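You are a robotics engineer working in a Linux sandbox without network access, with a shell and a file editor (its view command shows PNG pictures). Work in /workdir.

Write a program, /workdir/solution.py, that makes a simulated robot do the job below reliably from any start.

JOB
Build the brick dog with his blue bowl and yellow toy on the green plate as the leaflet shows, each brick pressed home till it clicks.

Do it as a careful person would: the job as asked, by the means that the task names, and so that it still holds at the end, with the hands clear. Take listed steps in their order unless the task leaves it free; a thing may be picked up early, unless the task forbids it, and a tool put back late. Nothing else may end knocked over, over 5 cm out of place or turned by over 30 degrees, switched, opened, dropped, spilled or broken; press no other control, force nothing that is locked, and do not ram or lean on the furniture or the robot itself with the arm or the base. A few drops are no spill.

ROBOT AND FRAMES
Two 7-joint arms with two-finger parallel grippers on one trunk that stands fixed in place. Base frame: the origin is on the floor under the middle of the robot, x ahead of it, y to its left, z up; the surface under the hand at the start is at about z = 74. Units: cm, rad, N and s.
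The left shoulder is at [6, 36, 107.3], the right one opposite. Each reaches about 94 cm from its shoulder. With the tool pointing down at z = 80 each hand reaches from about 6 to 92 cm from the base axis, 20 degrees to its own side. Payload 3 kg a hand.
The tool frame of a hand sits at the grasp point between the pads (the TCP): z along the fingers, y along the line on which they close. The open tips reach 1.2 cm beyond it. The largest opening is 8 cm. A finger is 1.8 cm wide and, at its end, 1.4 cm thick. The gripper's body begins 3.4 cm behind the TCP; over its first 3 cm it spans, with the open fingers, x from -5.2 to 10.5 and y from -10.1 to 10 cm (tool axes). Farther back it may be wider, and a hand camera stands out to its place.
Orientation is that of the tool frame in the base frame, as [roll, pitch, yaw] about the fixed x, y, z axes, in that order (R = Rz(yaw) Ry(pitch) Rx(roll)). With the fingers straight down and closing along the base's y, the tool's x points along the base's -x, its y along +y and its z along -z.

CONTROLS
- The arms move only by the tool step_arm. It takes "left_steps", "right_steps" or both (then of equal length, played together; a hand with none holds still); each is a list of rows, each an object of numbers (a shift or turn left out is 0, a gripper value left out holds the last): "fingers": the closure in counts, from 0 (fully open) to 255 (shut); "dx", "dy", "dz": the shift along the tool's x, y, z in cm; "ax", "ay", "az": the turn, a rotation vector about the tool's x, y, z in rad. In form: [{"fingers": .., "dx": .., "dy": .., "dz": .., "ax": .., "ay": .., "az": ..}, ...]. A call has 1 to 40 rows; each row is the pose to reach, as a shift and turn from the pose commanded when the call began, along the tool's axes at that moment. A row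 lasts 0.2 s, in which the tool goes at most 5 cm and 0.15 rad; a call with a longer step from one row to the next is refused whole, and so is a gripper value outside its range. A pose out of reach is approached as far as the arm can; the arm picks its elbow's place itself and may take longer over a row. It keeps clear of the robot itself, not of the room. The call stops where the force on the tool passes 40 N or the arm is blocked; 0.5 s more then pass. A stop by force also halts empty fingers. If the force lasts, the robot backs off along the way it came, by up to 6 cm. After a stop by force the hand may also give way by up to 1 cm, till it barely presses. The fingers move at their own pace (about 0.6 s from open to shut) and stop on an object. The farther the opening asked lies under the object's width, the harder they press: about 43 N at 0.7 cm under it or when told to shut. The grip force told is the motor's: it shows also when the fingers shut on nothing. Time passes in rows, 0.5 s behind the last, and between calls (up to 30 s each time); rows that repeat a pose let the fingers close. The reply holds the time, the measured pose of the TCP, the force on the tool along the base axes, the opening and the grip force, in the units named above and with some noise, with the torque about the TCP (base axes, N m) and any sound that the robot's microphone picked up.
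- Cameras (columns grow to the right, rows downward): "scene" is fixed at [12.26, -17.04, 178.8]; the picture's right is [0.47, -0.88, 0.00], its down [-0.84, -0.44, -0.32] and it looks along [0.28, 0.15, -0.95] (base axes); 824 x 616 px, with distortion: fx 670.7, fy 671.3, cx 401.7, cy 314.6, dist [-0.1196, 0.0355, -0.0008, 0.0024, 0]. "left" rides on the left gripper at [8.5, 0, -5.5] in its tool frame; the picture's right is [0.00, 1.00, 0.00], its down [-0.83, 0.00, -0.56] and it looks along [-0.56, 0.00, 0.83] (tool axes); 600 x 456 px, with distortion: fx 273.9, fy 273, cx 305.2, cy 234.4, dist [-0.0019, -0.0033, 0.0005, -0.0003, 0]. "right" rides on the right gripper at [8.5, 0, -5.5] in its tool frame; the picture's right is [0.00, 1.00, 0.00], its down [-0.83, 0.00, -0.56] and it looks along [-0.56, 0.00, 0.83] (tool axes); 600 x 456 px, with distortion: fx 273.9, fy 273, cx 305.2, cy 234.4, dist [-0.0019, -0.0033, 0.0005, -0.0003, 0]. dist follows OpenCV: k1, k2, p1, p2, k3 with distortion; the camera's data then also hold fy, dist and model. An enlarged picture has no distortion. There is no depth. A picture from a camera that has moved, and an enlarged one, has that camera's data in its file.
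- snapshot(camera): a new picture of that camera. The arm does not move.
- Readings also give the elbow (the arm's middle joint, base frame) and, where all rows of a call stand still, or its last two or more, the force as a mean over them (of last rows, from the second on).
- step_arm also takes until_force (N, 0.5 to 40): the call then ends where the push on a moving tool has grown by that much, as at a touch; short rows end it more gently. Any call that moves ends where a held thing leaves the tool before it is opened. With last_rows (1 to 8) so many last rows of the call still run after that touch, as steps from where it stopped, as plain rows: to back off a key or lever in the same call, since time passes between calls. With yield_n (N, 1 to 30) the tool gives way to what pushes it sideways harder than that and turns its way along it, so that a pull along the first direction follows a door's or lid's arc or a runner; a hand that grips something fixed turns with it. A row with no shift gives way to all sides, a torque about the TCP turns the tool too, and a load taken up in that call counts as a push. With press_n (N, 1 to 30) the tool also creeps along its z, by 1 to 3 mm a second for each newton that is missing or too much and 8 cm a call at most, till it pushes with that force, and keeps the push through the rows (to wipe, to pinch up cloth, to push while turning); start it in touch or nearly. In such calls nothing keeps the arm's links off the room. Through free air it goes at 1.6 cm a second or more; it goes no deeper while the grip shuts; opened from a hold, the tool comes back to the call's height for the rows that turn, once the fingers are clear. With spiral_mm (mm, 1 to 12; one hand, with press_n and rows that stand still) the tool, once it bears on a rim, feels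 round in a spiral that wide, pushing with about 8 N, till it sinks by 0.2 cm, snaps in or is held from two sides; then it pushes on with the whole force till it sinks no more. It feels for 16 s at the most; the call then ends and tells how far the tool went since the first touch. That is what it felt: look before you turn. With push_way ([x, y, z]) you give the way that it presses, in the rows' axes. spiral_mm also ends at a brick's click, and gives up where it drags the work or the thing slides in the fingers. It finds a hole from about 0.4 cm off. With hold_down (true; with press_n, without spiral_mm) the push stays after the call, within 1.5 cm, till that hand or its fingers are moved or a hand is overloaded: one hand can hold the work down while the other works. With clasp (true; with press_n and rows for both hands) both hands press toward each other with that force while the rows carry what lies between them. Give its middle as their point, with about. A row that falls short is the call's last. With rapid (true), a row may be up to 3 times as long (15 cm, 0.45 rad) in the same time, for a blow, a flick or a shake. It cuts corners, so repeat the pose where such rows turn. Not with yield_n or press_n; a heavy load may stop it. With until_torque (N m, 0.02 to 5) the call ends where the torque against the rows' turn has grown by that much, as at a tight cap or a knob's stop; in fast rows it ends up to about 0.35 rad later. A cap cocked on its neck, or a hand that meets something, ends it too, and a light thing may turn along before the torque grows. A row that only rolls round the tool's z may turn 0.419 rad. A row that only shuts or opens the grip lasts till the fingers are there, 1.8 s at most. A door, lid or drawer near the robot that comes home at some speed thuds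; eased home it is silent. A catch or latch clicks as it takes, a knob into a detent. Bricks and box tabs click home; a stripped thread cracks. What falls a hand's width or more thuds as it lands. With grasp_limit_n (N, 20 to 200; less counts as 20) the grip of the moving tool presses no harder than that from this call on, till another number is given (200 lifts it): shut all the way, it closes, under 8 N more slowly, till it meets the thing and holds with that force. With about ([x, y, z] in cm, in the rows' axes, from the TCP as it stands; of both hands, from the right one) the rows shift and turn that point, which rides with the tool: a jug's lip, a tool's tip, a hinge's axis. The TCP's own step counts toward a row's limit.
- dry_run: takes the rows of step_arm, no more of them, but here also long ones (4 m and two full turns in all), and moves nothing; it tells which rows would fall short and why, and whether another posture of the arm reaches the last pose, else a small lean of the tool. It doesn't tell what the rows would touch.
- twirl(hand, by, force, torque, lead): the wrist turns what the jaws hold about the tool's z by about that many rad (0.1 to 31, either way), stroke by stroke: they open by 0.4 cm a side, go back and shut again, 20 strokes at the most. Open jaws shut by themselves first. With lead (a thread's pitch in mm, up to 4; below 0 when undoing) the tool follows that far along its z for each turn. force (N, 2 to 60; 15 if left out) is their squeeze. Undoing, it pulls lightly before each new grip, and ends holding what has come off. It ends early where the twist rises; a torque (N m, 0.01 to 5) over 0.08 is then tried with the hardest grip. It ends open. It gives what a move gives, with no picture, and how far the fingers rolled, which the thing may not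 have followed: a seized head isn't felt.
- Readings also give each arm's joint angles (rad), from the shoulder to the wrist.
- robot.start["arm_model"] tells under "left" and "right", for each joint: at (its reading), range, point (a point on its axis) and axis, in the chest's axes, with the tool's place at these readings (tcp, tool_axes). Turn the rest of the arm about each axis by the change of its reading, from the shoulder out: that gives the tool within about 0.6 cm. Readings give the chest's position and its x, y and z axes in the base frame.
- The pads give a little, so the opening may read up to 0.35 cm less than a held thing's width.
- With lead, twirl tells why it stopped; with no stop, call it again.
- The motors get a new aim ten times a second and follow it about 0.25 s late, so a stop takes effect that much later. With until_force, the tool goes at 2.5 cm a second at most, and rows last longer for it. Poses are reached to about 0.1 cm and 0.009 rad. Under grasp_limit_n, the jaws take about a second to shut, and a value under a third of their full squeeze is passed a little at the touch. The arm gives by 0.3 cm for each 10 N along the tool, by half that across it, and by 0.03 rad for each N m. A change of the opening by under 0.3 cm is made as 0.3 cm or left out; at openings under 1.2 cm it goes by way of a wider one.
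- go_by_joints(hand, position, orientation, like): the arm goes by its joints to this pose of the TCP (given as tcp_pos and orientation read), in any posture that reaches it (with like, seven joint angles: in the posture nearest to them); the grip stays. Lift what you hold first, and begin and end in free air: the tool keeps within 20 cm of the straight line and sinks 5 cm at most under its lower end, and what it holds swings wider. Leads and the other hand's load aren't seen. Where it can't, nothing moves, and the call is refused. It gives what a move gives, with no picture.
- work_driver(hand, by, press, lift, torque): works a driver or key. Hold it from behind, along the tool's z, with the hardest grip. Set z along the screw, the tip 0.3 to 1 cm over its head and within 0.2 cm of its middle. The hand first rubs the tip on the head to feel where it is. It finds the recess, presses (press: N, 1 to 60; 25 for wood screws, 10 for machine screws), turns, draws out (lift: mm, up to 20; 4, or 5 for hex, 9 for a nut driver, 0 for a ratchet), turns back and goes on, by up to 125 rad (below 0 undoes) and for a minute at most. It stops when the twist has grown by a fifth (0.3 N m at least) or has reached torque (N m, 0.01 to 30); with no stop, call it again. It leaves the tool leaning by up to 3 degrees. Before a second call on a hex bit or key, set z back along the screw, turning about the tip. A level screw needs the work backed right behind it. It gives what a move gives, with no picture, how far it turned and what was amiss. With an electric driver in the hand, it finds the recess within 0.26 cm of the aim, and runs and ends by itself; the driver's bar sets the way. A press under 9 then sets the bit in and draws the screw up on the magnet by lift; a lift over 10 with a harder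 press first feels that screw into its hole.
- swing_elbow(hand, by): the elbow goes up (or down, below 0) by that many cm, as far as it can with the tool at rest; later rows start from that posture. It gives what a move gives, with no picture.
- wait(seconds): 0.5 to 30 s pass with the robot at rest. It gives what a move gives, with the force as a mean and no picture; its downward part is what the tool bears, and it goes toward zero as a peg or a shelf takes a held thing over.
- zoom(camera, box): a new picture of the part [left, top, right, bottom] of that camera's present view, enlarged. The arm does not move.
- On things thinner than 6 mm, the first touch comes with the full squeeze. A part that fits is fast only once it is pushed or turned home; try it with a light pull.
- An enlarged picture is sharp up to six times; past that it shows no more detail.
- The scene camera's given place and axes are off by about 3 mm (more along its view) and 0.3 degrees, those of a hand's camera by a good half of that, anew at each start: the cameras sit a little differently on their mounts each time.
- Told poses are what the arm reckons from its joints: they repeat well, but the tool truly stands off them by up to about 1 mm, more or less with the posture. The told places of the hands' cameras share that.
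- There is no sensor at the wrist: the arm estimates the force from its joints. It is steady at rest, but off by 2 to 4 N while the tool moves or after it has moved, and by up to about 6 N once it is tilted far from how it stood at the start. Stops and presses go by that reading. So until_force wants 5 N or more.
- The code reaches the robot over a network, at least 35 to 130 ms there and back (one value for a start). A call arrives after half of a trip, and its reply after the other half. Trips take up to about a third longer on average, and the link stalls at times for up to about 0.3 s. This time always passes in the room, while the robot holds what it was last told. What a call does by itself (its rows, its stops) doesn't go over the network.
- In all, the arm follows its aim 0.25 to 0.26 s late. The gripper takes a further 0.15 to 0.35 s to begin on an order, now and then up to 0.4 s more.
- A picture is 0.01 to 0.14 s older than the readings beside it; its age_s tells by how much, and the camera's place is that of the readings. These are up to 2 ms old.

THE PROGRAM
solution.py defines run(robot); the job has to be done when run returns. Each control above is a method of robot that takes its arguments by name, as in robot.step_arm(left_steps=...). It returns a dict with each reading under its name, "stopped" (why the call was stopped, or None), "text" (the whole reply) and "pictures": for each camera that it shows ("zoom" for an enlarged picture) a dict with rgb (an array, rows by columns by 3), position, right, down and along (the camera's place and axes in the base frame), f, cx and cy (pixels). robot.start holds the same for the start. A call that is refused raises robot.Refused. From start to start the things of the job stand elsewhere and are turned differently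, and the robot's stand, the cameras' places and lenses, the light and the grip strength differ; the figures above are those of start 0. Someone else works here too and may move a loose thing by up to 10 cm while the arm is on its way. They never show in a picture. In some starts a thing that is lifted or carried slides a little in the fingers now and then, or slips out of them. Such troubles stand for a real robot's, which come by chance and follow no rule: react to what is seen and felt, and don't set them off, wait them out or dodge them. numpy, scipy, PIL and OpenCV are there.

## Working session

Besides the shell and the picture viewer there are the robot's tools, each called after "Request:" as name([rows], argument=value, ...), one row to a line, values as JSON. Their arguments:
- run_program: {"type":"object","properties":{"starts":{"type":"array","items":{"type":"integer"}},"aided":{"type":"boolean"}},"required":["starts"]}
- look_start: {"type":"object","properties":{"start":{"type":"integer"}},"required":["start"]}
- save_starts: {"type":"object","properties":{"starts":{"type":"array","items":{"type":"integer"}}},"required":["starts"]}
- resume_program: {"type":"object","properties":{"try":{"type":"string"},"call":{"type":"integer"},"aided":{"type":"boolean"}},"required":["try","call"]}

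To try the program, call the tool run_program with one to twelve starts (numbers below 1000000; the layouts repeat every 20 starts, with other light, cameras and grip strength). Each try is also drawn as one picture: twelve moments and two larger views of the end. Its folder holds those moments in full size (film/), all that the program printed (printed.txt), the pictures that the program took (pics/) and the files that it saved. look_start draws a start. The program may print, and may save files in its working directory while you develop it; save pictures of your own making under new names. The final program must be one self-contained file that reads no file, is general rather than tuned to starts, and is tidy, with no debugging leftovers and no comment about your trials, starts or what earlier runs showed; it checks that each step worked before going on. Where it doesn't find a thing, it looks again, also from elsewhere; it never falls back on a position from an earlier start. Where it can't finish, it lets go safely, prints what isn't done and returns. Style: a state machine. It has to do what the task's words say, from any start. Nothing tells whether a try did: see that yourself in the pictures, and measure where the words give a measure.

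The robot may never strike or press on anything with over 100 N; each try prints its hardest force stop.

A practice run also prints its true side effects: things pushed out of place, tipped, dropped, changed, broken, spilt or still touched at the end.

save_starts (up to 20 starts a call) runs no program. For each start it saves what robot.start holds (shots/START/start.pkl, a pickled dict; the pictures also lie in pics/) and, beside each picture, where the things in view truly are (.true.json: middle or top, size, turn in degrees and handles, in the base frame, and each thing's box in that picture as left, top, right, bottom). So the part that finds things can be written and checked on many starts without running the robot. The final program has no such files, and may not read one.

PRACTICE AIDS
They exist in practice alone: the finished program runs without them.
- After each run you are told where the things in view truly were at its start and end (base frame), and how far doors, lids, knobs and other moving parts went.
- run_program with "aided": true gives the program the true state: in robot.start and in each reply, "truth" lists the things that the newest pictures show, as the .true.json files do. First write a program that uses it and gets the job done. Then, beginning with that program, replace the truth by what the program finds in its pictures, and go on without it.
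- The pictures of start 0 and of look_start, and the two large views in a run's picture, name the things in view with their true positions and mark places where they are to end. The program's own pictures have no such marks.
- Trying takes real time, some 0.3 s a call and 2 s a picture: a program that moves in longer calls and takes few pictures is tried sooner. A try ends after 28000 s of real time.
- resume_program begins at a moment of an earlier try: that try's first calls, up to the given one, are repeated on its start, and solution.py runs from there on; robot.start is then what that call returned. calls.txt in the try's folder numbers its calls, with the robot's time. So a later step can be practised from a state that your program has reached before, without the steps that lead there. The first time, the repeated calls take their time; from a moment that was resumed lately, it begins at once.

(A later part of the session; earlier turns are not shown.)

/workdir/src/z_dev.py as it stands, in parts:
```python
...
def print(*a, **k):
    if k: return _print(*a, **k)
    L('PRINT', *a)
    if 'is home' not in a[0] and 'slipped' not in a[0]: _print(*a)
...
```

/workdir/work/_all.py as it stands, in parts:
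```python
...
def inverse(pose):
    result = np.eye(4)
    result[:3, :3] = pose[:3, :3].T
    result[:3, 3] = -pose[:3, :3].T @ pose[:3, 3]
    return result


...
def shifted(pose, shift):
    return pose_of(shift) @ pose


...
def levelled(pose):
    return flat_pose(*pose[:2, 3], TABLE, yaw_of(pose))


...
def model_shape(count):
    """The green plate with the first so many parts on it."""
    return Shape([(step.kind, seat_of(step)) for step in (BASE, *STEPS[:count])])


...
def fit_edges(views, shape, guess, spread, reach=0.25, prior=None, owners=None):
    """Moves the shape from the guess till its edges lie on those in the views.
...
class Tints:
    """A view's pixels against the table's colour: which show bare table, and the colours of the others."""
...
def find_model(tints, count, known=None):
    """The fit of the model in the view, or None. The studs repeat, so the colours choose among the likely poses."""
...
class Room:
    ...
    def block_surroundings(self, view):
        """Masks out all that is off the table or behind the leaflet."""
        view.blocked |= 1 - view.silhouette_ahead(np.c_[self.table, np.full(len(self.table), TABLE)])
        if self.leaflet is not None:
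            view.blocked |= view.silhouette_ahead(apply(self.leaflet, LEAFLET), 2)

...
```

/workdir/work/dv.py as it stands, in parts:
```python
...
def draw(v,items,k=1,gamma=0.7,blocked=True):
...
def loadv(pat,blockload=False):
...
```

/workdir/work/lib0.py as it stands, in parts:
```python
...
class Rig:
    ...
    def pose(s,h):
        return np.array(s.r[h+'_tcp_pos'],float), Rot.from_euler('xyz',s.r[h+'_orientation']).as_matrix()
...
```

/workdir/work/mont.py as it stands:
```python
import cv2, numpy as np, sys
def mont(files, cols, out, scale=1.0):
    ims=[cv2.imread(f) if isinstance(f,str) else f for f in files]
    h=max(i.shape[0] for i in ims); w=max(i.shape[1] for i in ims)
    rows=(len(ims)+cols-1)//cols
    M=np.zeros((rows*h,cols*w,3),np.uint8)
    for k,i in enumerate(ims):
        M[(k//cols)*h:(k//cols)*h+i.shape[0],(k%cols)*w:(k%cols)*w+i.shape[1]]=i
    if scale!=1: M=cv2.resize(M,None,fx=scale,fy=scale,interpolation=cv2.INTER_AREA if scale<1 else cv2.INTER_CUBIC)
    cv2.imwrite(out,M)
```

```bash
cd /workdir && sed -n 331,660p src/i_job.py; cat src/z_dev.py
```

```text
                found.inspected = True
        return State.CHOOSE

    def look_from(self, places, thing=None):
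        """Looks from the handiest of these poses that shows the thing. Tells whether one was in reach."""
        def cost(option):
            arm, tool = option
            hidden = self.room.hidden_share(thing, (tool @ arm.mount)[:3, 3]) if thing else 0
            return arm.strain(tool) + (arm is not self.arm) + 0.1 * abs(arm.wrist_turn(tool)) + 8 * hidden

        arm, tool = min(product(self.arms, places), key=cost)
        if arm.strain(tool) == np.inf:
            return False
        self.take_over(arm)
        self.hover(arm, tool)
        self.look(arm)
        return True

    def recover(self):
        """Looks for a part that has fallen or has been moved, on the table round the hand."""
        arm, room = self.arm, self.room
        known = room.surplus(self.lost)
        self.tries["scan"] = 0
        self.hang_down()
        above = hand_pose((*arm.aim[:2, 3], TABLE + 18), heading_of(arm.aim))
        self.take_over(arm)
        self.hover(arm, arm.with_elbow_room(above))
        self.look(arm, self.lost)
        return State.CHOOSE if room.surplus(self.lost) > known else State.SCAN

    def scan(self):
        """Looks for a fallen part on and round the model, from one side after another."""
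        room, turn = self.room, (1, 3, 0, 2)[self.tries["scan"]] * np.pi / 2
        self.tries["scan"] += 1
        known = room.surplus(self.lost)
        if self.look_from([hand_pose((*room.model[:2, 3], TABLE + 17), yaw_of(room.model) + turn)]):
            tints = self.tints(self.arm, apply(room.model, model_shape(room.built).outline * 1.3))
            room.model = fit_model([tints.view], room.built, room.model, 0.3).pose
            part = room.fallen(tints, self.lost, tints.filled, [thing for thing in room.things if not thing.placed])
            if part and not any(thing.placed and distance(thing.pose, part.pose) < 2 for thing in room.things):
                room.add(part)
                part.inspected = False
                return State.CHOOSE
        return State.CHOOSE if room.surplus(self.lost) > known or self.tries["scan"] == 4 else State.SCAN

    def approach(self):
        """Brings the hand over the part and looks at it closely."""
        plan, thing = self.grasp_plan, self.thing
        self.take_over(plan.arm)
        above = hand_pose(plan.tool[:3, 3] + [0, 0, HOVER], heading_of(plan.tool))
        if not self.hover(plan.arm, plan.arm.with_elbow_room(above), plan.opening):
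            self.refused.append((plan.arm, plan.tool))
            return State.CHOOSE
        self.look(plan.arm)
        if thing in self.room.things and self.room.hidden_share(thing, (plan.arm.tool @ plan.arm.mount)[:3, 3]) > 0.35:
            return State.GRASP
        found = [other for other in self.examine(plan.arm, thing, thing.kind) if other.kind == thing.kind and other.placed]
        if not found:
            if thing in self.room.things:
                self.room.things.remove(thing)
            self.refused.append((plan.arm, plan.tool))
            self.lost = thing.kind
            return State.RECOVER if self.room.surplus(thing.kind) < 0 else State.CHOOSE
        self.thing = min(found, key=lambda other: distance(other.pose, thing.pose))
        self.thing.inspected = True
        self.grasp_plan = self.best_grasp(self.thing)
        if self.grasp_plan is None:
            return State.CHOOSE
        near = self.grasp_plan.arm is plan.arm and distance(plan.tool, self.grasp_plan.tool) < 1.5
        if near and abs(wrap(heading_of(self.grasp_plan.tool) - heading_of(plan.tool))) < 0.35:
            return State.GRASP
        self.tries["approach"] += 1
        return State.GRASP if self.tries["approach"] % 3 == 0 else State.APPROACH

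    def grasp(self):
        """Goes down on the part, takes it and makes sure that it came along."""
        plan, room = self.grasp_plan, self.room
        arm, closing = plan.arm, plan.tool[:3, 1]
        over = shifted(plan.tool, 3 * ([0, 0, 1] - closing[2] * closing))
        top = raised(over, HOVER - 4)
        self.take_over(arm)
        there = distance(arm.aim, top) < 2.5 and np.linalg.norm(offset(arm.aim, top)[3:]) < 0.35
        if not (there or self.hover(arm, top, plan.opening)) or not arm.reaches([over, plan.tool]):
            self.refused.append((arm, plan.tool))
            return State.CHOOSE
        arm.play(line(arm.aim, top) + line(top, over, 1.5), plan.opening)
        arm.feel(plan.tool)
        if distance(arm.tool, plan.tool) < 0.3:
            arm.set_fingers(0.0)
        squared = plan.load._replace(pose=squared_up(plan.load.pose))
        if not squared.width - 0.45 < arm.opening < plan.load.width + 0.1:
            arm.set_fingers(plan.opening)
            arm.play(line(arm.aim, over, 1.5) + line(over, top))
            self.tries["missed"] += 1
            if self.tries["missed"] > 1:
                self.refused.append((arm, plan.tool))
            if self.thing.upright and not room.on_model(self.thing):
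                return State.APPROACH
            self.thing.score, self.thing.inspected = 0.0, False
            return State.SEARCH
        room.things.remove(self.thing)
        arm.load = squared if arm.opening < squared.width else plan.load
        if not room.on_model(self.thing):
            arm.go(raised(over, 1.0), 1.4)
        elif not self.lift_off():
            seat = apply(room.model, seat_of(self.step))
            if self.thing.kind == self.step.kind and np.linalg.norm(self.thing.pose[:3, 3] - seat) < 0.8:
                return self.release(False)
            self.let_go(RELEASE)
            arm.go(top)
            return self.fail(f"the {name_of(self.thing.kind)} is stuck on the wrong studs")
        return State.CARRY if self.measure_load() else State.SET_DOWN

    def carry(self):
        """Takes the part over its seat, unless it cannot go straight onto the model."""
        arm, room = self.arm, self.room
        self.take_over(arm)
        if arm.load.upside_down:
            return State.HAND_OVER
        if arm.load.kind != self.step.kind or not arm.load.ready or not self.can_seat(arm, arm.load):
            return State.SET_DOWN
        self.quarter = seatings(room, arm, arm.load)[0][1]
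        if not arm.travel(raised(self.seated(), 6.0), room):
            self.tries["carry"] += 1
            return State.CARRY if self.tries["carry"] % 2 else State.SET_DOWN
        before = room.model
        self.follow_model(arm, self.tints(arm))
        if distance(before, room.model) > 1.5 or abs(wrap(yaw_of(before) - yaw_of(room.model))) > 0.2:
            self.look(arm)
            return State.CARRY
        room.model = arm.learn_camera(room.model, levelled(room.model))
        return State.ALIGN

    def seated(self):
        """The tool's pose with the part on its seat."""
        return seat_pose(self.room.model, self.step, self.quarter) @ inverse(self.arm.load.pose)

    def hand_over(self):
        """Turns a part over: the other hand takes it from the side of its studs."""
        giver, taker = sorted(self.arms, key=lambda arm: arm is not self.arm)
        ways = handovers(giver, taker)
        if not ways:
            return State.SET_DOWN
        give, plan = ways[0]
        held = inverse(give @ giver.load.pose) @ plan.tool
        for arm, tool, opening in ((giver, give, None), (taker, moved(plan.tool, (0, 0, -APART, 0, 0, 0)), plan.opening)):
            arm.travel(hanging(arm, tool), self.room, opening)
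            if not arm.reaches(line(arm.aim, tool)[-40:]) or not arm.go(tool):
                self.hang_down()
                return State.SET_DOWN
        self.measure_load()
        take = giver.tool @ giver.load.pose @ held
        taker.go(moved(take, (0, 0, -3, 0, 0, 0)), 1.5)
        if taker.feel(take):
            taker.set_fingers(0.0)
        if abs(taker.opening - plan.load.width) < 0.45:
            self.let_go(1.6)
            self.arm, taker.load = taker, plan.load
        else:
            taker.set_fingers(plan.opening)
        self.hang_down()
        return State.CARRY if self.arm is taker and self.measure_load() else State.SET_DOWN

    def hang_down(self):
        """Draws back the hands that point at each other, the empty one first, and points them down again."""
        for arm in sorted(self.arms, key=lambda arm: arm.load is not None):
            if arm.aim[2, 2] > -0.6:
                back = moved(arm.aim, (0, 0, -APART, 0, 0, 0))
                down = hand_pose(hanging(arm, back)[:3, 3], heading_of(hanging(arm, back)))
                arm.play(line(arm.aim, back, 1.5) + line(back, down) + [down])

    def set_down(self):
        """Puts the part on a free spot of the table, as upright as it can."""
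        arm, room = self.arm, self.room
        self.take_over(arm)
        tool = free_spot(room, arm, self.builder(), self.is_refused)
        if tool is None:
            return self.fail("no free spot on the table")
        if not arm.travel(raised(tool, 5.0), room) or not arm.reaches([tool]):
            self.refused.append((arm, tool))
            return State.SET_DOWN
        self.look(arm)
        self.measure_load()
        spot = free_spot(room, arm, self.builder(), self.is_refused)
        if spot is None or distance(spot, tool) > 1.5 or np.linalg.norm(offset(spot, tool)[3:]) > 0.3:
            return State.SET_DOWN
        arm.go(raised(spot, 2.8))
        arm.feel(raised(spot, 0.05))
        pose = arm.tool @ arm.load.pose
        room.add(part_at(arm.load.kind, levelled(pose) if arm.load.rights_itself else pose))
        self.let_go(1.6)
        arm.go(raised(arm.aim, HOVER), 2.4)
        return State.CHOOSE

    def align(self):
        """Holds the part just over the studs and measures it against the model."""
        arm, room = self.arm, self.room
        self.tries["align"] += 1
        if not self.measure_load() or not arm.load.ready or self.tries["align"] % 5 == 0:
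            return State.SET_DOWN
        goal = shifted(self.seated(), 0.3 * room.model[:3, :3] @ sidestep(room.built) + [0, 0, 1.1])
        if arm.aim[2, 3] > goal[2, 3] + 2.5:
            arm.go(raised(goal, 2.0), 1.2)
        if not arm.feel(goal) or not self.sight():
            return State.CARRY if self.lift_off() else self.release(False)
        if arm.height_over(self.seated()) < 0.7:
            arm.go(raised(arm.aim, 1.0))
            return State.ALIGN
        return State.PRESS

    def press(self):
        """Sets the part on its studs and presses it home."""
        arm = self.arm
        seated = moved(self.seated(), (DITHER[self.tries["press"] % len(DITHER)], 0, 0, 0, 0, 0))
        self.tries["press"] += 1
        arm.sounds = ""
        arm.go(raised(seated, 0.7), 0.2)
        arm.circle_lightly(seated)
        height = self.press_home(seated, self.room.built, arm.height_over(seated))
        if "pop" in arm.sounds and self.room.built == NOSE:
            self.loose = [SNOUT]
        if "click" in arm.sounds and height < 0.2:
            return self.release("pop" not in arm.sounds)
        return State.RESEAT

    def press_home(self, home, count, height):
        """Presses down on that step's part from a touch at that height, no harder than its studs call for.

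        Gives the height at which the part is left.
        """
        arm = self.arm
        force, stalls = 2.5 + 3.0 * len(studs_under(count)), 0
        while stalls < 2 and "pop" not in arm.sounds and not ("click" in arm.sounds and height < 0.2):
            arm.bear_down(home, min(HARDEST, 1.25 * force) if stalls and count != NOSE else force, height)
            before, height = height, arm.height_over(home)
            stalls += before - height < 0.06 or height < -0.3
        arm.play([raised(home, height - 0.03)] * 2, pushing=True)
        return height

    def release(self, firm):
        """Leaves the part on its seat. Unless it is known to be firm, it is to be pressed on again."""
        if self.loose or not firm:
            self.loose.append(self.room.built)
        self.let_go(RELEASE)
        self.arm.go(raised(self.arm.aim, HOVER), 2.4)
        return State.FIRM_UP if self.loose else State.VERIFY

    def reseat(self):
        """The part stands on the studs. That tells its height, and with it the picture tells its place exactly."""
        arm = self.arm
        worn_out = self.tries["press"] % len(DITHER) == 0
        if not self.loose and self.sight():
            height = arm.height_over(self.seated())
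            if height < 0.17:
                return self.release(False)
            if not worn_out:
                if abs(height - STUD_HEIGHT) < 0.2:
                    ray = arm.load.pose[:3, 3] - arm.mount[:3, 3]
                    arm.load = arm.load._replace(pose=shifted(arm.load.pose, 0.8 * ray * (height - STUD_HEIGHT) / ray[2]))
                arm.go(raised(arm.aim, 0.5), 0.25)
                return State.PRESS
        if not self.lift_off():
            return self.release(False)
        return State.FIRM_UP if self.loose else State.SET_DOWN if worn_out else State.CARRY

    def firm_up(self):
        """Presses on a part that has not clicked or has come loose: with the load, or else with the shut fingertips."""
        arm, room, count = self.arm, self.room, self.loose.pop(0)
        top = studs_under(count).mean(0) + [0, 0, STEPS[count].kind.height + STUD_HEIGHT]
        if arm.load:
            home = room.model @ flat_pose(*top, self.quarter * np.pi / 2) @ inverse(arm.load.pose)
        else:
            home = hand_pose(apply(room.model, top + [0, 0, FINGERTIP]), heading_of(arm.aim))
        arm.sounds = ""
        arm.go(raised(home, HOVER - 2), opening=None if arm.load else 0.0)
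        arm.go(raised(home, 1.0), 1.0)
        height = self.press_home(home, count, STUD_HEIGHT)
        if "pop" in arm.sounds and count == NOSE:
            self.loose = [SNOUT]
        arm.go(raised(home, HOVER - 2), 2.4)
        if self.loose or arm.load:
            return State.FIRM_UP if self.loose else State.CARRY
        arm.set_fingers(2 * PITCH + RELEASE)
        if count == room.built and height > 0.25 and "click" not in arm.sounds:
            self.lost = self.step.kind
            return State.RECOVER
        return State.VERIFY

    def verify(self):
        """Makes sure that the part has stayed on its seat."""
        arm, room = self.arm, self.room
        tints = self.tints(arm)
        if presence(tints.view, fit_model([tints.view], room.built, room.model, 0.3).pose, room.built) < -0.05:
            self.lost = self.step.kind
            print(f"The {name_of(self.lost)} has not stayed on.")
            return State.RECOVER
        print(f"{room.built + 1} of {len(STEPS)}: the {name_of(self.step.kind)} is home.")
        room.built += 1
        self.tries.clear()
        self.refused.clear()
        self.follow_model(arm, tints)
        return State.CHOOSE

    def finish(self):
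        self.take_over(None)
        print("The dog, his bowl and his toy are built.")
        return State.DONE

    def give_up(self):
        print(f"Not done, since {self.trouble}. Still to go on: "
              + ", ".join(name_of(step.kind) for step in STEPS[self.room.built:]) + ".")
        arm = self.arm
        for _ in range(3):
            if arm and arm.load:
                self.attend(State.SET_DOWN)
        if arm and arm.load:
            arm.feel(raised(arm.aim, TABLE - arm.aim[2, 3]))
            self.let_go(RELEASE)
            arm.go(raised(arm.aim, HOVER))
        self.take_over(None)
        return State.DONE


def run(robot):
    Job(robot).run()


# ================================================================ development only
import pickle as _pk, time as _time, traceback as _tb
np.set_printoptions(precision=2, suppress=True, linewidth=200)
STOP_AT = 99
DROPS = 0.0
_log = open("log.txt", "w", buffering=1)
_S = {"n": 0, "t": 0, "state": ""}
def L(*a): print("%6.1f" % _S["t"], *a, file=_log)
_print = print
def print(*a, **k):
    if k: return _print(*a, **k)
    L('PRINT', *a)
    if 'is home' not in a[0] and 'slipped' not in a[0]: _print(*a)
def _wrap(owner, name, after):
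    get = owner.get if isinstance(owner, dict) else lambda n: getattr(owner, n)
    f = get(name)
    def g(*a, **k):
        r = f(*a, **k); after(r, *a, **k); return r
    if isinstance(owner, dict): owner[name] = g
    else: setattr(owner, name, g)
def _p(T): return "[%.2f %.2f %.2f y%.1f]" % (*T[:3, 3], np.degrees(yaw_of(T)))
def _o(o): return "mm%s mrad%s" % (np.round(o[:3] * 10, 1), np.round(o[3:] * 1000).astype(int))
def _play(r, arm, poses, opening=None, pushing=False, **k):
    q = arm.reply; _S["t"] = q["t"]
    L("   ", arm.side[0], len(poses), "rows ->", np.round(poses[-1][:3, 3], 2), "h%.0f" % np.degrees(heading_of(poses[-1])), "err", _o(offset(poses[-1], arm.tool)), "F", q[arm.side + "_wrist_force"],
      "o", arm.opening, "j%.1f/%.1f/%.1f" % tuple(q[arm.side + "_joint angles"][i] for i in (2, 4, 6)), q.get("heard") or "", q["stopped"] or "", "" if r else "FALSE", "until" if k else "")
_wrap(Arm, "play", _play)
def _view(v, arm, points=None):
    _S["n"] += 1; job = _S["job"]; room = job.room
    name = "v%03d_%d_%s%s" % (_S["n"], room.built, _S["state"], "" if points is None else "_z")
    cv2.imwrite(name + ".png", v.rgb[..., ::-1])
    _pk.dump(dict(f=v.focal, middle=v.middle, told=v.pose, correction=np.eye(4), tool=v.tool, opening=arm.opening, side=arm.side, tint=arm.table_tint,
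                  load=arm.load and (tuple(arm.load.kind), arm.load.pose), built=room.built, model=room.model, table=room.table, leaflet=room.leaflet, quarter=job.quarter,
                  things=[(t.kind and tuple(t.kind), t.pose, t.outline) for t in room.things]), open(name + ".pkl", "wb"))
    L("    pic", name)
_wrap(Arm, "view", _view)
_wrap(Arm, "unwind", lambda r, arm, *a: L("    UNWIND", arm.side, arm.reply[arm.side + "_joint angles"]))
_wrap(Arm, "reaches", lambda r, *a: r or L("    dry run: falls short"))
_wrap(Arm, "learn_camera", lambda r, arm, *a: L("    mount", np.round(arm.mount[:3, 3], 2), np.round(Rotation.from_matrix(arm.mount[:3, :3]).as_rotvec() * 1000)))
_wrap(Room, "add", lambda r, room, t: L("    +", name_of(t.kind) if t.kind else "lump %s" % np.ptp(t.outline, axis=0)[:2], _p(t.pose), "%.2f" % t.score, "" if t.upright or not t.kind else "TUMBLED up%s" % np.round(t.pose[:3, 2], 2), "" if r else "(not added)"))
_wrap(globals(), "fit_load", lambda r, view, l: L("    load", _o(offset(view.tool @ l.pose, r.pose)), "sup %.2f" % r.support, "in hand", np.round((inverse(view.tool) @ r.pose)[:3, 3], 2)))
_wrap(globals(), "fit_model", lambda r, views, n, g, reach: L("    model", _p(r.pose), _o(offset(g, r.pose)), "sup %.2f" % r.support))
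_wrap(globals(), "find_model", lambda r, tints, n, known=None: L("    found", r and (_p(r.pose), "agree %.2f" % colour_agreement(tints, r.pose, n))))
_wrap(globals(), "has_risen", lambda r, *a: L("    risen", r))
_wrap(Room, "fallen", lambda r, room, tints, kind, *a: L("    fallen?", name_of(kind), r and (_p(r.pose), "up%s" % np.round(r.pose[:3, 2], 2), "%.2f" % r.score)))
_wrap(globals(), "has_moved", lambda r, *a: r and L("    MOVED"))
def _loud(name):
    f = getattr(Job, name)
    def g(self):
        try: return f(self)
        except UNREADABLE:
            L("UNREADABLE", _tb.format_exc()); _print("UNREADABLE"); raise
    setattr(Job, name, g)
for _s in State:
    if _s is not State.DONE: _loud(_s.name.lower())
_carry = Job.carry
def carry(self):
    arm, room = self.arm, self.room
    rng = _S.setdefault("rng", np.random.default_rng(int(1e4 * abs(arm.mount[0, 3] * 1e3)) % 2 ** 31))
    if DROPS and ("drop", room.built) not in _S and arm.load.ready and self.can_seat(arm, arm.load):
        _S["drop", room.built] = True
        if rng.random() < DROPS:
            self.take_over(arm)
            place = apply(room.model, (rng.uniform(-10.5, 10.5), rng.uniform(-5.5, 5.5), 0))
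            tool = seat_pose(room.model, self.step, seatings(room, arm, arm.load)[0][1]) @ inverse(arm.load.pose)
            tool = hand_pose((*place[:2], TABLE + 3), heading_of(tool) + rng.uniform(-0.6, 0.6))
            way = rng.normal(size=3) * [1, 1, 0]; way *= rng.uniform(0, 3.5) / np.linalg.norm(way)
            rows = [shifted(tool, k * way) for k in range(-3, 3)]
            lack = max(-Relief(room, place, room.built).gaps(apply(p, arm.points()), 1.6).min() for p in rows)
            rows = [raised(p, max(0, lack) + rng.uniform(0.5, 5)) for p in rows[:1]] * 1 + rows[1:]
            rows = [raised(p, rows[0][2, 3] - p[2, 3]) for p in rows]
            if max(arm.strain(p) for p in rows) < 5:
                arm.travel(rows[0], room)
                L("    DROP", name_of(arm.load.kind), "at", np.round(apply(inverse(room.model), rows[3][:3, 3]), 1), "speed %.0f" % (5 * np.linalg.norm(way)))
                kind, arm.load = arm.load.kind, None
                steps = arm._rows(rows[1:])
                for k, row in enumerate(steps):
                    if k: row["fingers"] = max(0, round(255 * (1 - (arm.opening + 1.5) / 8)))
                arm.reply = self.robot.step_arm(**{arm.side + "_steps": steps}); arm.aim = rows[-1]
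                arm.set_fingers(0.0)
                raise LoadLost(kind)
    return _carry(self)
Job.carry = carry
_attend = Job.attend
def attend(self, state):
    _S["job"], _S["state"] = self, state.name
    if self.room.built >= STOP_AT: return State.DONE
    t = _time.process_time()
    L(state.name, self.room.built, name_of(self.step.kind) if self.room.built < len(STEPS) else "")
    try: new = _attend(self, state)
    except Exception:
        L(_tb.format_exc()); raise
    if state is State.CHOOSE and new is State.APPROACH:
        g = self.grasp_plan; L("    plan", g.arm.side, name_of(g.load.kind), "cost %.1f" % g.cost, "ready", g.load.ready, "cpu %.1f" % (_time.process_time() - t))
    if state is State.TAKE_STOCK: L("    things", Counter(name_of(t.kind) if t.kind else "lump" for t in self.room.things), "leaflet", self.room.leaflet is not None and _p(self.room.leaflet))
    return new
Job.attend = attend
_run = run
def run(robot):
    if "left" not in robot.start.get("pictures", {}) or "right" not in robot.start.get("pictures", {}):
        pics = {s: robot.snapshot(camera=s) for s in SHOULDERS}
        robot.start["pictures"] = {s: pics[s]["pictures"][s] for s in SHOULDERS}
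    _run(robot)
```

```bash
cd /workdir && cat work/dv.py | head -80; ls runs/031_start36 | head -60; grep -n -A40 "^ *[0-9.]* CALIBRATE" runs/031_start36/log.txt | cut -c1-200 | head -60
```

```text
import glob,pickle,sys
_src=''.join(open(f).read() for f in sorted(glob.glob('/workdir/src/[a-y]_*.py')))
open('/workdir/work/_all.py','w').write(_src)
exec(compile(_src,'/workdir/work/_all.py','exec'),globals())
from mont import mont
np.set_printoptions(precision=3,suppress=True,linewidth=160)
def toolpose(r,h):
    T=np.eye(4);T[:3,:3]=Rotation.from_euler('xyz',r[h+'_orientation']).as_matrix();T[:3,3]=r[h+'_tcp_pos'];return T
def load(f,fingers=True):
    p,r=pickle.load(open(f,'rb')); v=View(p,camera_pose(p))
    h=min(('left','right'),key=lambda h:np.linalg.norm(np.array(r[h+'_tcp_pos'])-v.eye))
    v.tool=toolpose(r,h); v.hand=h; v.opening=r[h+'_opening']
    if fingers:
        for b in finger_boxes(v.opening): v.block(apply(v.tool,b))
    return v
def draw(v,items,k=1,gamma=0.7,blocked=True):
    im=(255*(v.rgb[...,::-1]/255.)**gamma).astype(np.uint8)
    im=cv2.resize(im,None,fx=k,fy=k,interpolation=cv2.INTER_CUBIC)
    if blocked:
        cs,_=cv2.findContours(cv2.resize(v.blocked,None,fx=k,fy=k,interpolation=cv2.INTER_NEAREST),cv2.RETR_LIST,cv2.CHAIN_APPROX_NONE); cv2.drawContours(im,cs,-1,(255,0,255),1)
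    for shape,pose in items:
        e=Edges(v,shape,pose,most=4000)
        if not len(e.points): continue
        px,_=e.project(pose); ag=e.agreement(pose)
        for p,a in zip(px,ag): cv2.circle(im,tuple(np.round(((p+.5)*k-.5)*8).astype(int)),8,(0,int(255*min(1,a*1.5)),int(255*min(1,2-2*a))),-1,cv2.LINE_AA,3)
    return im
def kindof(t): return t and Kind(*t)
def loadv(pat,blockload=False):
    f=sorted(glob.glob('/workdir/runs/'+pat+'*.pkl'))[0]
    d=pickle.load(open(f,'rb')); rgb=cv2.imread(f[:-4]+'.png')[...,::-1]; T=d['told']
    v=View(dict(rgb=rgb,f=d['f'],cx=d['middle'][0],cy=d['middle'][1],right=T[:3,0],down=T[:3,1],along=T[:3,2],position=T[:3,3]),T@d['correction'])
    v.tool=d['tool'];v.d=d;v.name=f.split('/')[-2][4:]+' '+f.split('/')[-1][:-4]
    for b in finger_boxes(d['opening']): v.block(apply(v.tool,b))
    v.load=d['load'] and Load(Kind(*d['load'][0]),d['load'][1])
    R=v.room=Room();R.table,R.leaflet,R.model,R.built=d['table'],d['leaflet'],d['model'],d['built']
    R.things=[Thing(kindof(k),p,o) for k,p,o in d['things']]
    if blockload and v.load: v.block(apply(v.tool@v.load.pose,part_shape(v.load.kind).outline),int(0.15*v.scale_at(v.tool[:3,3]))+1)
    return v
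def show(pats,cols=3,scale=1,over=True,gamma=.6,out='m0.png'):
    ims=[]
    for p in pats:
        v=loadv(p);items=[]
        if over and v.load: items.append((part_shape(v.load.kind),v.tool@v.load.pose))
        im=draw(v,items,gamma=gamma,blocked=False);cv2.putText(im,v.name,(4,16),0,.55,(0,255,255),1,cv2.LINE_AA);ims.append(im)
    mont(ims,cols,'/workdir/work/'+out,scale)
calls.txt
film
film.png
log.txt
pics
printed.txt
solution.py
v001_0_SURVEY.pkl
v001_0_SURVEY.png
v002_0_SURVEY.pkl
v002_0_SURVEY.png
v003_0_SURVEY.pkl
v003_0_SURVEY.png
v004_0_SURVEY.pkl
v004_0_SURVEY.png
v005_0_CALIBRATE.pkl
v005_0_CALIBRATE.png
v006_0_CALIBRATE.pkl
v006_0_CALIBRATE.png
v007_0_CALIBRATE.pkl
v007_0_CALIBRATE.png
v008_0_TAKE_STOCK.pkl
v008_0_TAKE_STOCK.png
v009_0_TAKE_STOCK_z.pkl
v009_0_TAKE_STOCK_z.png
v010_0_TAKE_STOCK_z.pkl
v010_0_TAKE_STOCK_z.png
v011_0_TAKE_STOCK_z.pkl
v011_0_TAKE_STOCK_z.png
v012_0_TAKE_STOCK_z.pkl
v012_0_TAKE_STOCK_z.png
v013_0_TAKE_STOCK_z.pkl
v013_0_TAKE_STOCK_z.png
v014_0_TAKE_STOCK_z.pkl
v014_0_TAKE_STOCK_z.png
v015_0_TAKE_STOCK_z.pkl
v015_0_TAKE_STOCK_z.png
v016_0_TAKE_STOCK_z.pkl
v016_0_TAKE_STOCK_z.png
v017_0_TAKE_STOCK.pkl
v017_0_TAKE_STOCK.png
v018_0_TAKE_STOCK_z.pkl
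v018_0_TAKE_STOCK_z.png
v019_0_TAKE_STOCK_z.pkl
v019_0_TAKE_STOCK_z.png
v020_0_TAKE_STOCK_z.pkl
v020_0_TAKE_STOCK_z.png
v021_0_TAKE_STOCK_z.pkl
v021_0_TAKE_STOCK_z.png
v022_0_TAKE_STOCK_z.pkl
v022_0_TAKE_STOCK_z.png
v023_0_TAKE_STOCK_z.pkl
v023_0_TAKE_STOCK_z.png
v024_0_TAKE_STOCK_z.pkl
v024_0_TAKE_STOCK_z.png
v025_0_TAKE_STOCK_z.pkl
v025_0_TAKE_STOCK_z.png
v026_0_TAKE_STOCK_z.pkl
v026_0_TAKE_STOCK_z.png
v027_0_TAKE_STOCK.pkl
13:  12.2 CALIBRATE 0 white 2x2 brick
14-  16.1     l 11 rows -> [ 36.  54. 108.] h-0 err mm[0.5 0.5 0.5] mrad[2 2 4] F [-0.6, 0.1, 1.0] o 8.01 j-0.4/-0.3/-0.3    
15-  21.8     r 22 rows -> [ 50.98 -19.33  84.93] h158 err mm[ 0.4  0.4 -0.1] mrad[-2 -2  2] F [-1.1, -0.8, -0.2] o 8.01 j0.3/-0.2/-2.3    
16-  21.8     pic v005_0_CALIBRATE
17-  21.8     model [49.51 -18.29 73.89 y154.6] mm[-2.2 -4.2 -0.4] mrad[ 1  3 -4] sup 0.56
18-  21.8     found ('[49.51 -18.29 73.89 y154.6]', 'agree 0.81')
19-  28.4     r 25 rows -> [ 47.66 -17.53  84.89] h-22 err mm[ 0.2 -0.3  0.1] mrad[-2  2  3] F [-0.4, 1.8, 0.3] o 8.01 j-0.1/0.0/0.8    
20-  28.4     pic v006_0_CALIBRATE
21-  28.4     model [49.44 -18.96 73.94 y154.5] mm[-2.3  6.4  0.5] mrad[ 0 -2 -3] sup 0.53
22-  28.4     found ('[49.44 -18.96 73.94 y154.5]', 'agree 0.93')
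23-  28.4     mount [ 8.57  0.27 -5.52] [-468. -469. 1519.]
24-  32.1     r 12 rows -> [ 36. -54. 108.] h-0 err mm[ 0.1 -0.4  0.7] mrad[-2  0 -2] F [0.2, 0.8, 0.0] o 8.01 j-0.5/-0.3/-0.2    
25-  36.5     l 19 rows -> [ 45.1  -13.47  87.44] h-52 err mm[-1.   1.3 -0.8] mrad[ 2  2 -4] F [-1.7, 1.1, 0.8] o 8.01 j0.1/-0.0/0.0    
26-  36.5     pic v007_0_CALIBRATE
27-  36.5     model [49.19 -18.43 73.92 y154.8] mm[ 4.6 -3.7 -0.2] mrad[ 0 -1  6] sup 0.72
28-  36.5     found ('[49.19 -18.43 73.92 y154.8]', 'agree 0.98')
29-  36.5     mount [ 8.26  0.04 -5.48] [-468. -467. 1518.]
30-  36.5 TAKE_STOCK 0 white 2x2 brick
31-  40.0     l 12 rows -> [ 36.  18. 108.] h-0 err mm[ 0.6 -0.2  0.1] mrad[-2  0 -1] F [-0.1, -0.4, -1.7] o 8.01 j-0.1/-0.1/0.6    
32-  42.9     r 11 rows -> [ 36. -18. 108.] h-0 err mm[ 0.   0.4 -0.3] mrad[ 6 -2  2] F [0.2, -0.5, -0.8] o 8.01 j0.1/0.1/0.5    
33-  42.9     pic v008_0_TAKE_STOCK
34-  42.9     pic v009_0_TAKE_STOCK_z
35-  42.9     + brown 2x2 brick [46.61 7.28 73.97 y4.7] 0.87  
36-  42.9     pic v010_0_TAKE_STOCK_z
37-  42.9     + brown 2x2 brick [47.17 30.74 73.98 y84.7] 0.86  
38-  42.9     pic v011_0_TAKE_STOCK_z
39-  42.9     + orange 2x2 plate [49.07 -0.50 73.99 y60.2] 0.89  
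40-  42.9     pic v012_0_TAKE_STOCK_z
41-  42.9     + black 2x2 plate [53.16 6.36 73.99 y73.9] 0.78  
42-  42.9     + lump [5.24 6.08] [54.53 -32.04 74.00 y0.0] 0.00  
43-  42.9     pic v013_0_TAKE_STOCK_z
44-  42.9     + brown 1x2 brick [55.66 11.18 73.99 y76.9] 0.82  
45-  42.9     pic v014_0_TAKE_STOCK_z
46-  42.9     + beige 2x3 brick [58.66 -2.88 74.00 y178.7] 0.91  
47-  42.9     + lump [3.09 2.47] [63.95 -39.38 74.00 y0.0] 0.00  
48-  42.9     + lump [3.6  5.39] [67.07 -12.60 74.00 y0.0] 0.00  
49-  42.9     + lump [9.32 7.04] [71.52 -21.82 74.00 y0.0] 0.00  
50-  42.9     pic v015_0_TAKE_STOCK_z
51-  42.9     + white 2x2 brick [76.01 -40.96 74.00 y31.7] 0.88  
52-  42.9     + white 2x2 brick [71.62 -33.53 73.99 y58.9] 0.90  
53-  42.9     pic v016_0_TAKE_STOCK_z
```

```bash
cd /workdir && grep -n -E "mount|model \[|found|^ *[0-9.]+ [A-Z_]+ " runs/031_start31/log.txt | cut -c1-170 | head -60; echo; grep -n -E "mount|model \[|found|^ *[0-9.]+ [A-Z_]+ " runs/031_start36/log.txt | cut -c1-170 | tail -32
```

```text
1:   0.0 SURVEY 0 white 2x2 brick
10:  11.9     model [41.45 -31.56 73.99 y5.1] mm[ 0.3 -0.3 -0.1] mrad[ 0  0 -4] sup 0.63
11:  11.9     model [41.45 -31.56 73.99 y-174.9] mm[-0.2  0.3 -0.1] mrad[ 0  0 -4] sup 0.63
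12:  11.9     found ('[41.45 -31.56 73.99 y-174.9]', 'agree 0.99')
13:  11.9 CALIBRATE 0 white 2x2 brick
17:  20.4     model [40.74 -31.60 73.92 y-174.7] mm[ 7.1 -0.2 -0.7] mrad[0 1 2] sup 0.60
18:  20.4     model [42.36 -31.45 73.94 y5.1] mm[-0.4  0.9 -0.6] mrad[ 0 -2 -3] sup 0.69
19:  20.4     model [42.36 -31.45 73.94 y-174.9] mm[ 0.4 -0.9 -0.6] mrad[ 0  2 -3] sup 0.69
20:  20.4     found ('[42.36 -31.45 73.94 y5.1]', 'agree 0.87')
23:  27.6     model [41.53 -31.19 73.95 y5.2] mm[-8.   3.3  0.2] mrad[0 4 1] sup 0.81
24:  27.6     found ('[41.53 -31.19 73.95 y5.2]', 'agree 0.99')
25:  27.6     mount [ 8.15  0.11 -5.43] [-467. -469. 1521.]
29:  36.7     model [41.42 -31.24 73.89 y5.1] mm[-1.1 -0.4 -0.7] mrad[ 1  0 -1] sup 0.76
30:  36.7     found ('[41.42 -31.24 73.89 y5.1]', 'agree 0.99')
32:  36.7     model [41.44 -31.22 73.94 y5.0] mm[-0.   1.3 -0.6] mrad[ 2  3 -3] sup 0.93
33:  36.7     model [41.44 -31.22 73.94 y-175.1] mm[ 0.  -1.3 -0.6] mrad[-2 -3 -3] sup 0.93
34:  36.7     found ('[41.44 -31.22 73.94 y5.0]', 'agree 0.99')
35:  36.7     mount [ 8.33  0.37 -5.41] [-470. -470. 1521.]
36:  36.7 TAKE_STOCK 0 white 2x2 brick
85:  61.0 CHOOSE 0 white 2x2 brick
87:  61.0 APPROACH 0 white 2x2 brick
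92:  65.7 GRASP 0 white 2x2 brick
99:  73.4     mount [ 8.33  0.22 -5.41] [-470. -470. 1521.]
100:  73.4 CARRY 0 white 2x2 brick
103:  76.2     model [41.79 -31.54 73.99 y4.8] mm[-1.7 -2.  -0.1] mrad[ 1 -1 -2] sup 0.89
104:  76.2     found ('[41.79 -31.54 73.99 y4.8]', 'agree 0.97')
105:  76.2     mount [ 8.34  0.21 -5.42] [-471. -470. 1521.]
106:  76.2 ALIGN 0 white 2x2 brick
109:  76.2     mount [ 8.34  0.14 -5.42] [-471. -470. 1521.]
114:  79.7     mount [ 8.34  0.1  -5.42] [-471. -470. 1521.]
116:  79.7     model [41.78 -31.45 74.01 y4.9] mm[0.  0.8 0.2] mrad[0 2 1] sup 0.88
117:  79.7 PRESS 0 white 2x2 brick
125:  90.8 VERIFY 0 white 2x2 brick
127:  90.8     model [41.77 -31.47 74.01 y4.0] mm[-0.1 -0.1 -0. ] mrad[  0  -2 -15] sup 0.83
128:  90.8 PRINT 1 of 17: the white 2x2 brick is home.
129:  90.8     model [41.77 -31.47 74.01 y4.0] mm[-0.1 -0.1 -0. ] mrad[  0  -2 -15] sup 0.89
130:  90.8     found ('[41.77 -31.47 74.01 y4.0]', 'agree 0.96')

10:  12.2     model [49.13 -18.58 73.93 y154.9] mm[-2.2  0.9 -0.7] mrad[-1 -1 -1] sup 0.56
11:  12.2     model [49.13 -18.58 73.92 y-25.2] mm[ 2.2 -0.9 -0.8] mrad[ 1  2 -2] sup 0.56
12:  12.2     found ('[49.13 -18.58 73.93 y154.9]', 'agree 0.98')
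13:  12.2 CALIBRATE 0 white 2x2 brick
17:  21.8     model [49.51 -18.29 73.89 y154.6] mm[-2.2 -4.2 -0.4] mrad[ 1  3 -4] sup 0.56
18:  21.8     found ('[49.51 -18.29 73.89 y154.6]', 'agree 0.81')
21:  28.4     model [49.44 -18.96 73.94 y154.5] mm[-2.3  6.4  0.5] mrad[ 0 -2 -3] sup 0.53
22:  28.4     found ('[49.44 -18.96 73.94 y154.5]', 'agree 0.93')
23:  28.4     mount [ 8.57  0.27 -5.52] [-468. -469. 1519.]
27:  36.5     model [49.19 -18.43 73.92 y154.8] mm[ 4.6 -3.7 -0.2] mrad[ 0 -1  6] sup 0.72
28:  36.5     found ('[49.19 -18.43 73.92 y154.8]', 'agree 0.98')
29:  36.5     mount [ 8.26  0.04 -5.48] [-468. -467. 1518.]
30:  36.5 TAKE_STOCK 0 white 2x2 brick
86:  62.9 CHOOSE 0 white 2x2 brick
88:  62.9 APPROACH 0 white 2x2 brick
93:  69.5     model [49.48 -18.63 74.00 y154.8] mm[0. 0. 0.] mrad[0 0 0] sup 0.00
96:  69.5 GRASP 0 white 2x2 brick
103:  79.8     mount [ 8.57  0.19 -5.52] [-468. -469. 1519.]
104:  79.8 CARRY 0 white 2x2 brick
107:  83.0     model [49.84 -18.72 73.59 y154.6] mm[-3.7 -0.7 -4.1] mrad[ 0 -2 -4] sup 0.95
108:  83.0     found ('[49.84 -18.72 73.59 y154.6]', 'agree 0.99')
109:  83.0     mount [ 8.58  0.19 -5.72] [-468. -469. 1519.]
110:  83.0 ALIGN 0 white 2x2 brick
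113:  83.0     mount [ 8.58  0.15 -5.72] [-468. -469. 1519.]
118:  86.7     mount [ 8.58  0.13 -5.72] [-468. -469. 1519.]
120:  86.7     model [49.85 -18.80 73.79 y154.6] mm[-0.5  0.6 -0.1] mrad[0 2 1] sup 0.93
121:  86.7 PRESS 0 white 2x2 brick
130:  98.7 VERIFY 0 white 2x2 brick
132:  98.7     model [49.78 -18.84 73.78 y154.4] mm[ 0.5  0.7 -0.1] mrad[-1 -1 -3] sup 0.86
133:  98.7 PRINT 1 of 17: the white 2x2 brick is home.
134:  98.7     model [49.78 -18.84 73.78 y154.4] mm[ 0.5  0.7 -0.1] mrad[-1 -1 -3] sup 0.92
135:  98.7     found ('[49.78 -18.84 73.78 y154.4]', 'agree 0.99')
```

```bash
cd /workdir/work && cat > t38.py <<'E'
from dv import *
import time
ims=[]
for run in ('031_start36','031_start31'):
    for f in sorted(glob.glob(f'/workdir/runs/{run}/v*CALIBRATE*.pkl')):
        v=loadv(run+'/'+f.split('/')[-1][:4]); R=v.room
        R.block_surroundings(v)
        t=Tints(v,v.d['tint'])
        fit=find_model(t,0,R.model)
        print(v.name,v.d['side'],'first',fit.pose[:3,3],round(fit.support,2))
        t0=time.time()
        res=[]
        ray=fit.pose[:3,3]-v.eye; ray/=-ray[2]
        for dz in np.arange(-.6,.61,.15):
            g=shifted(fit.pose,-ray*dz)
            r=fit_edges([v],model_shape(0),g,(1,1,.5,.006,.006,.2),.15)
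            res.append(r)
            print('   %.2f'%dz,r.pose[:3,3],Rotation.from_matrix((inverse(levelled(r.pose))@r.pose)[:3,:3]).as_rotvec()*1000,round(r.support,2))
        print('  t',time.time()-t0)
        b=max(res,key=lambda r:r.support)
        ims.append(draw(v,[(model_shape(0),b.pose)]))
mont(ims,3,'/workdir/work/m0.png',1)
E
python t38.py
```

```text
start36 v005_0_CALIBRATE right first [ 49.511 -18.289  73.894] 0.56
   -0.60 [ 49.052 -18.155  73.226] [-0.584 -2.847 -0.001] 0.65
   -0.45 [ 49.209 -18.287  73.452] [-1.063  1.498  0.001] 0.66
   -0.30 [ 49.321 -18.261  73.682] [ 0.095 -0.698  0.   ] 0.6
   -0.15 [ 49.456 -18.282  73.822] [-0.319  1.868  0.   ] 0.56
   0.00 [ 49.512 -18.296  73.874] [-0.869  2.549  0.001] 0.56
   0.15 [ 49.521 -18.297  73.885] [-0.904  2.802  0.001] 0.56
   0.30 [ 49.53  -18.3    73.888] [-0.902  2.431  0.001] 0.56
   0.45 [ 49.721 -18.351  74.171] [-1.306  2.592  0.002] 0.46
   0.60 [ 49.846 -18.468  74.485] [-0.619  1.489  0.   ] 0.39
  t 0.46572279930114746
start36 v006_0_CALIBRATE right first [ 49.445 -18.963  73.942] 0.53
   -0.60 [ 49.797 -18.991  73.493] [-0.135 -2.192 -0.   ] 0.86
   -0.45 [ 49.797 -18.991  73.495] [-0.163 -2.135 -0.   ] 0.86
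   -0.30 [ 49.797 -18.991  73.496] [-0.219 -2.045 -0.   ] 0.86
   -0.15 [ 49.628 -18.949  73.664] [-0.083 -2.766 -0.   ] 0.64
   0.00 [ 49.599 -18.949  73.7  ] [-0.114 -2.659 -0.   ] 0.63
   0.15 [ 49.452 -18.936  73.844] [ 0.079 -1.907  0.   ] 0.58
   0.30 [ 49.344 -18.943  74.018] [ 0.9   -0.628  0.   ] 0.51
   0.45 [ 49.173 -18.875  74.297] [ 1.019 -1.034  0.001] 0.45
   0.60 [ 49.161 -18.813  74.406] [ 0.32  -1.208  0.   ] 0.43
  t 0.3981602191925049
start36 v007_0_CALIBRATE left first [ 49.187 -18.435  73.924] 0.72
   -0.60 [ 49.193 -18.45   73.898] [ 0.015 -1.748  0.   ] 0.72
   -0.45 [ 49.192 -18.449  73.9  ] [-0.091 -1.727 -0.   ] 0.72
   -0.30 [ 49.191 -18.447  73.904] [-0.117 -1.813 -0.   ] 0.72
   -0.15 [ 49.19  -18.445  73.907] [-0.169 -1.894 -0.   ] 0.72
   0.00 [ 49.19  -18.443  73.91 ] [-0.188 -2.026 -0.   ] 0.72
   0.15 [ 49.188 -18.441  73.913] [-0.198 -2.113 -0.   ] 0.72
   0.30 [ 49.188 -18.438  73.917] [-0.294 -2.18  -0.   ] 0.72
   0.45 [ 49.187 -18.437  73.919] [-0.321 -2.243 -0.   ] 0.72
   0.60 [ 48.963 -18.289  74.137] [-0.794 -0.341 -0.   ] 0.64
  t 0.4010810852050781
start31 v005_0_CALIBRATE right first [ 42.355 -31.449  73.941] 0.69
   -0.60 [ 42.165 -31.307  73.427] [ 0.089 -3.336  0.   ] 0.55
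   -0.45 [ 42.216 -31.355  73.529] [-0.211 -0.847 -0.   ] 0.57
   -0.30 [ 42.353 -31.457  73.939] [ 0.076 -5.164  0.   ] 0.7
   -0.15 [ 42.353 -31.456  73.939] [ 0.033 -5.133  0.   ] 0.7
   0.00 [ 42.354 -31.456  73.94 ] [ 0.029 -5.172  0.   ] 0.7
   0.15 [ 42.354 -31.457  73.941] [-0.038 -5.201 -0.   ] 0.7
   0.30 [ 42.533 -31.492  74.076] [-0.97  -0.943 -0.   ] 0.57
   0.45 [ 42.585 -31.5    74.124] [-1.653 -1.217 -0.001] 0.56
   0.60 [ 42.573 -31.518  74.169] [-0.906 -4.545 -0.002] 0.55
  t 0.3953406810760498
start31 v006_0_CALIBRATE right first [ 41.529 -31.191  73.954] 0.81
   -0.60 [ 41.762 -31.388  73.542] [-0.852  1.323  0.001] 0.55
   -0.45 [ 41.696 -31.218  73.739] [-0.694 -1.152 -0.   ] 0.64
   -0.30 [ 41.528 -31.195  73.948] [ 0.597  2.102 -0.001] 0.81
   -0.15 [ 41.528 -31.195  73.95 ] [ 0.616  2.101 -0.001] 0.81
   0.00 [ 41.528 -31.192  73.952] [ 0.676  2.212 -0.001] 0.81
   0.15 [ 41.527 -31.192  73.953] [ 0.718  2.24  -0.001] 0.81
   0.30 [ 41.527 -31.191  73.955] [ 0.756  2.259 -0.001] 0.81
   0.45 [ 41.527 -31.188  73.96 ] [ 0.814  2.259 -0.001] 0.81
   0.60 [ 41.526 -31.18   74.016] [ 1.411 -0.016  0.   ] 0.8
  t 0.3951079845428467
start31 v007_0_CALIBRATE left first [ 41.422 -31.24   73.885] 0.76
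   -0.60 [ 41.435 -31.307  73.797] [ 1.409  0.291 -0.   ] 0.76
   -0.45 [ 41.431 -31.304  73.802] [ 1.443  0.354 -0.   ] 0.76
   -0.30 [ 41.429 -31.299  73.807] [ 1.54   0.396 -0.   ] 0.76
   -0.15 [ 41.428 -31.295  73.813] [ 1.63   0.414 -0.   ] 0.76
   0.00 [ 41.426 -31.291  73.817] [ 1.737  0.476 -0.   ] 0.76
   0.15 [ 41.423 -31.287  73.821] [ 1.862  0.499 -0.   ] 0.76
   0.30 [ 41.424 -31.282  73.828] [ 1.978  0.67  -0.001] 0.76
   0.45 [ 41.421 -31.277  73.834] [ 2.051  0.668 -0.001] 0.76
   0.60 [ 41.414 -31.272  73.842] [ 2.32   0.475 -0.001] 0.77
  t 0.39390134811401367
start31 v008_0_CALIBRATE_z left first [ 41.445 -31.224  73.939] 0.93
   -0.60 [ 41.442 -31.22   73.942] [ 3.319  4.325 -0.007] 0.93
   -0.45 [ 41.442 -31.219  73.943] [ 3.357  4.338 -0.007] 0.93
   -0.30 [ 41.441 -31.218  73.944] [ 3.374  4.387 -0.007] 0.93
   -0.15 [ 41.441 -31.218  73.944] [ 3.39   4.403 -0.007] 0.93
   0.00 [ 41.441 -31.217  73.945] [ 3.423  4.405 -0.008] 0.93
   0.15 [ 41.441 -31.217  73.945] [ 3.469  4.431 -0.008] 0.93
   0.30 [ 41.44  -31.216  73.946] [ 3.492  4.443 -0.008] 0.93
   0.45 [ 41.44  -31.216  73.947] [ 3.49   4.486 -0.008] 0.93
   0.60 [ 41.44  -31.215  73.947] [ 3.514  4.508 -0.008] 0.93
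  t 0.43227410316467285
```

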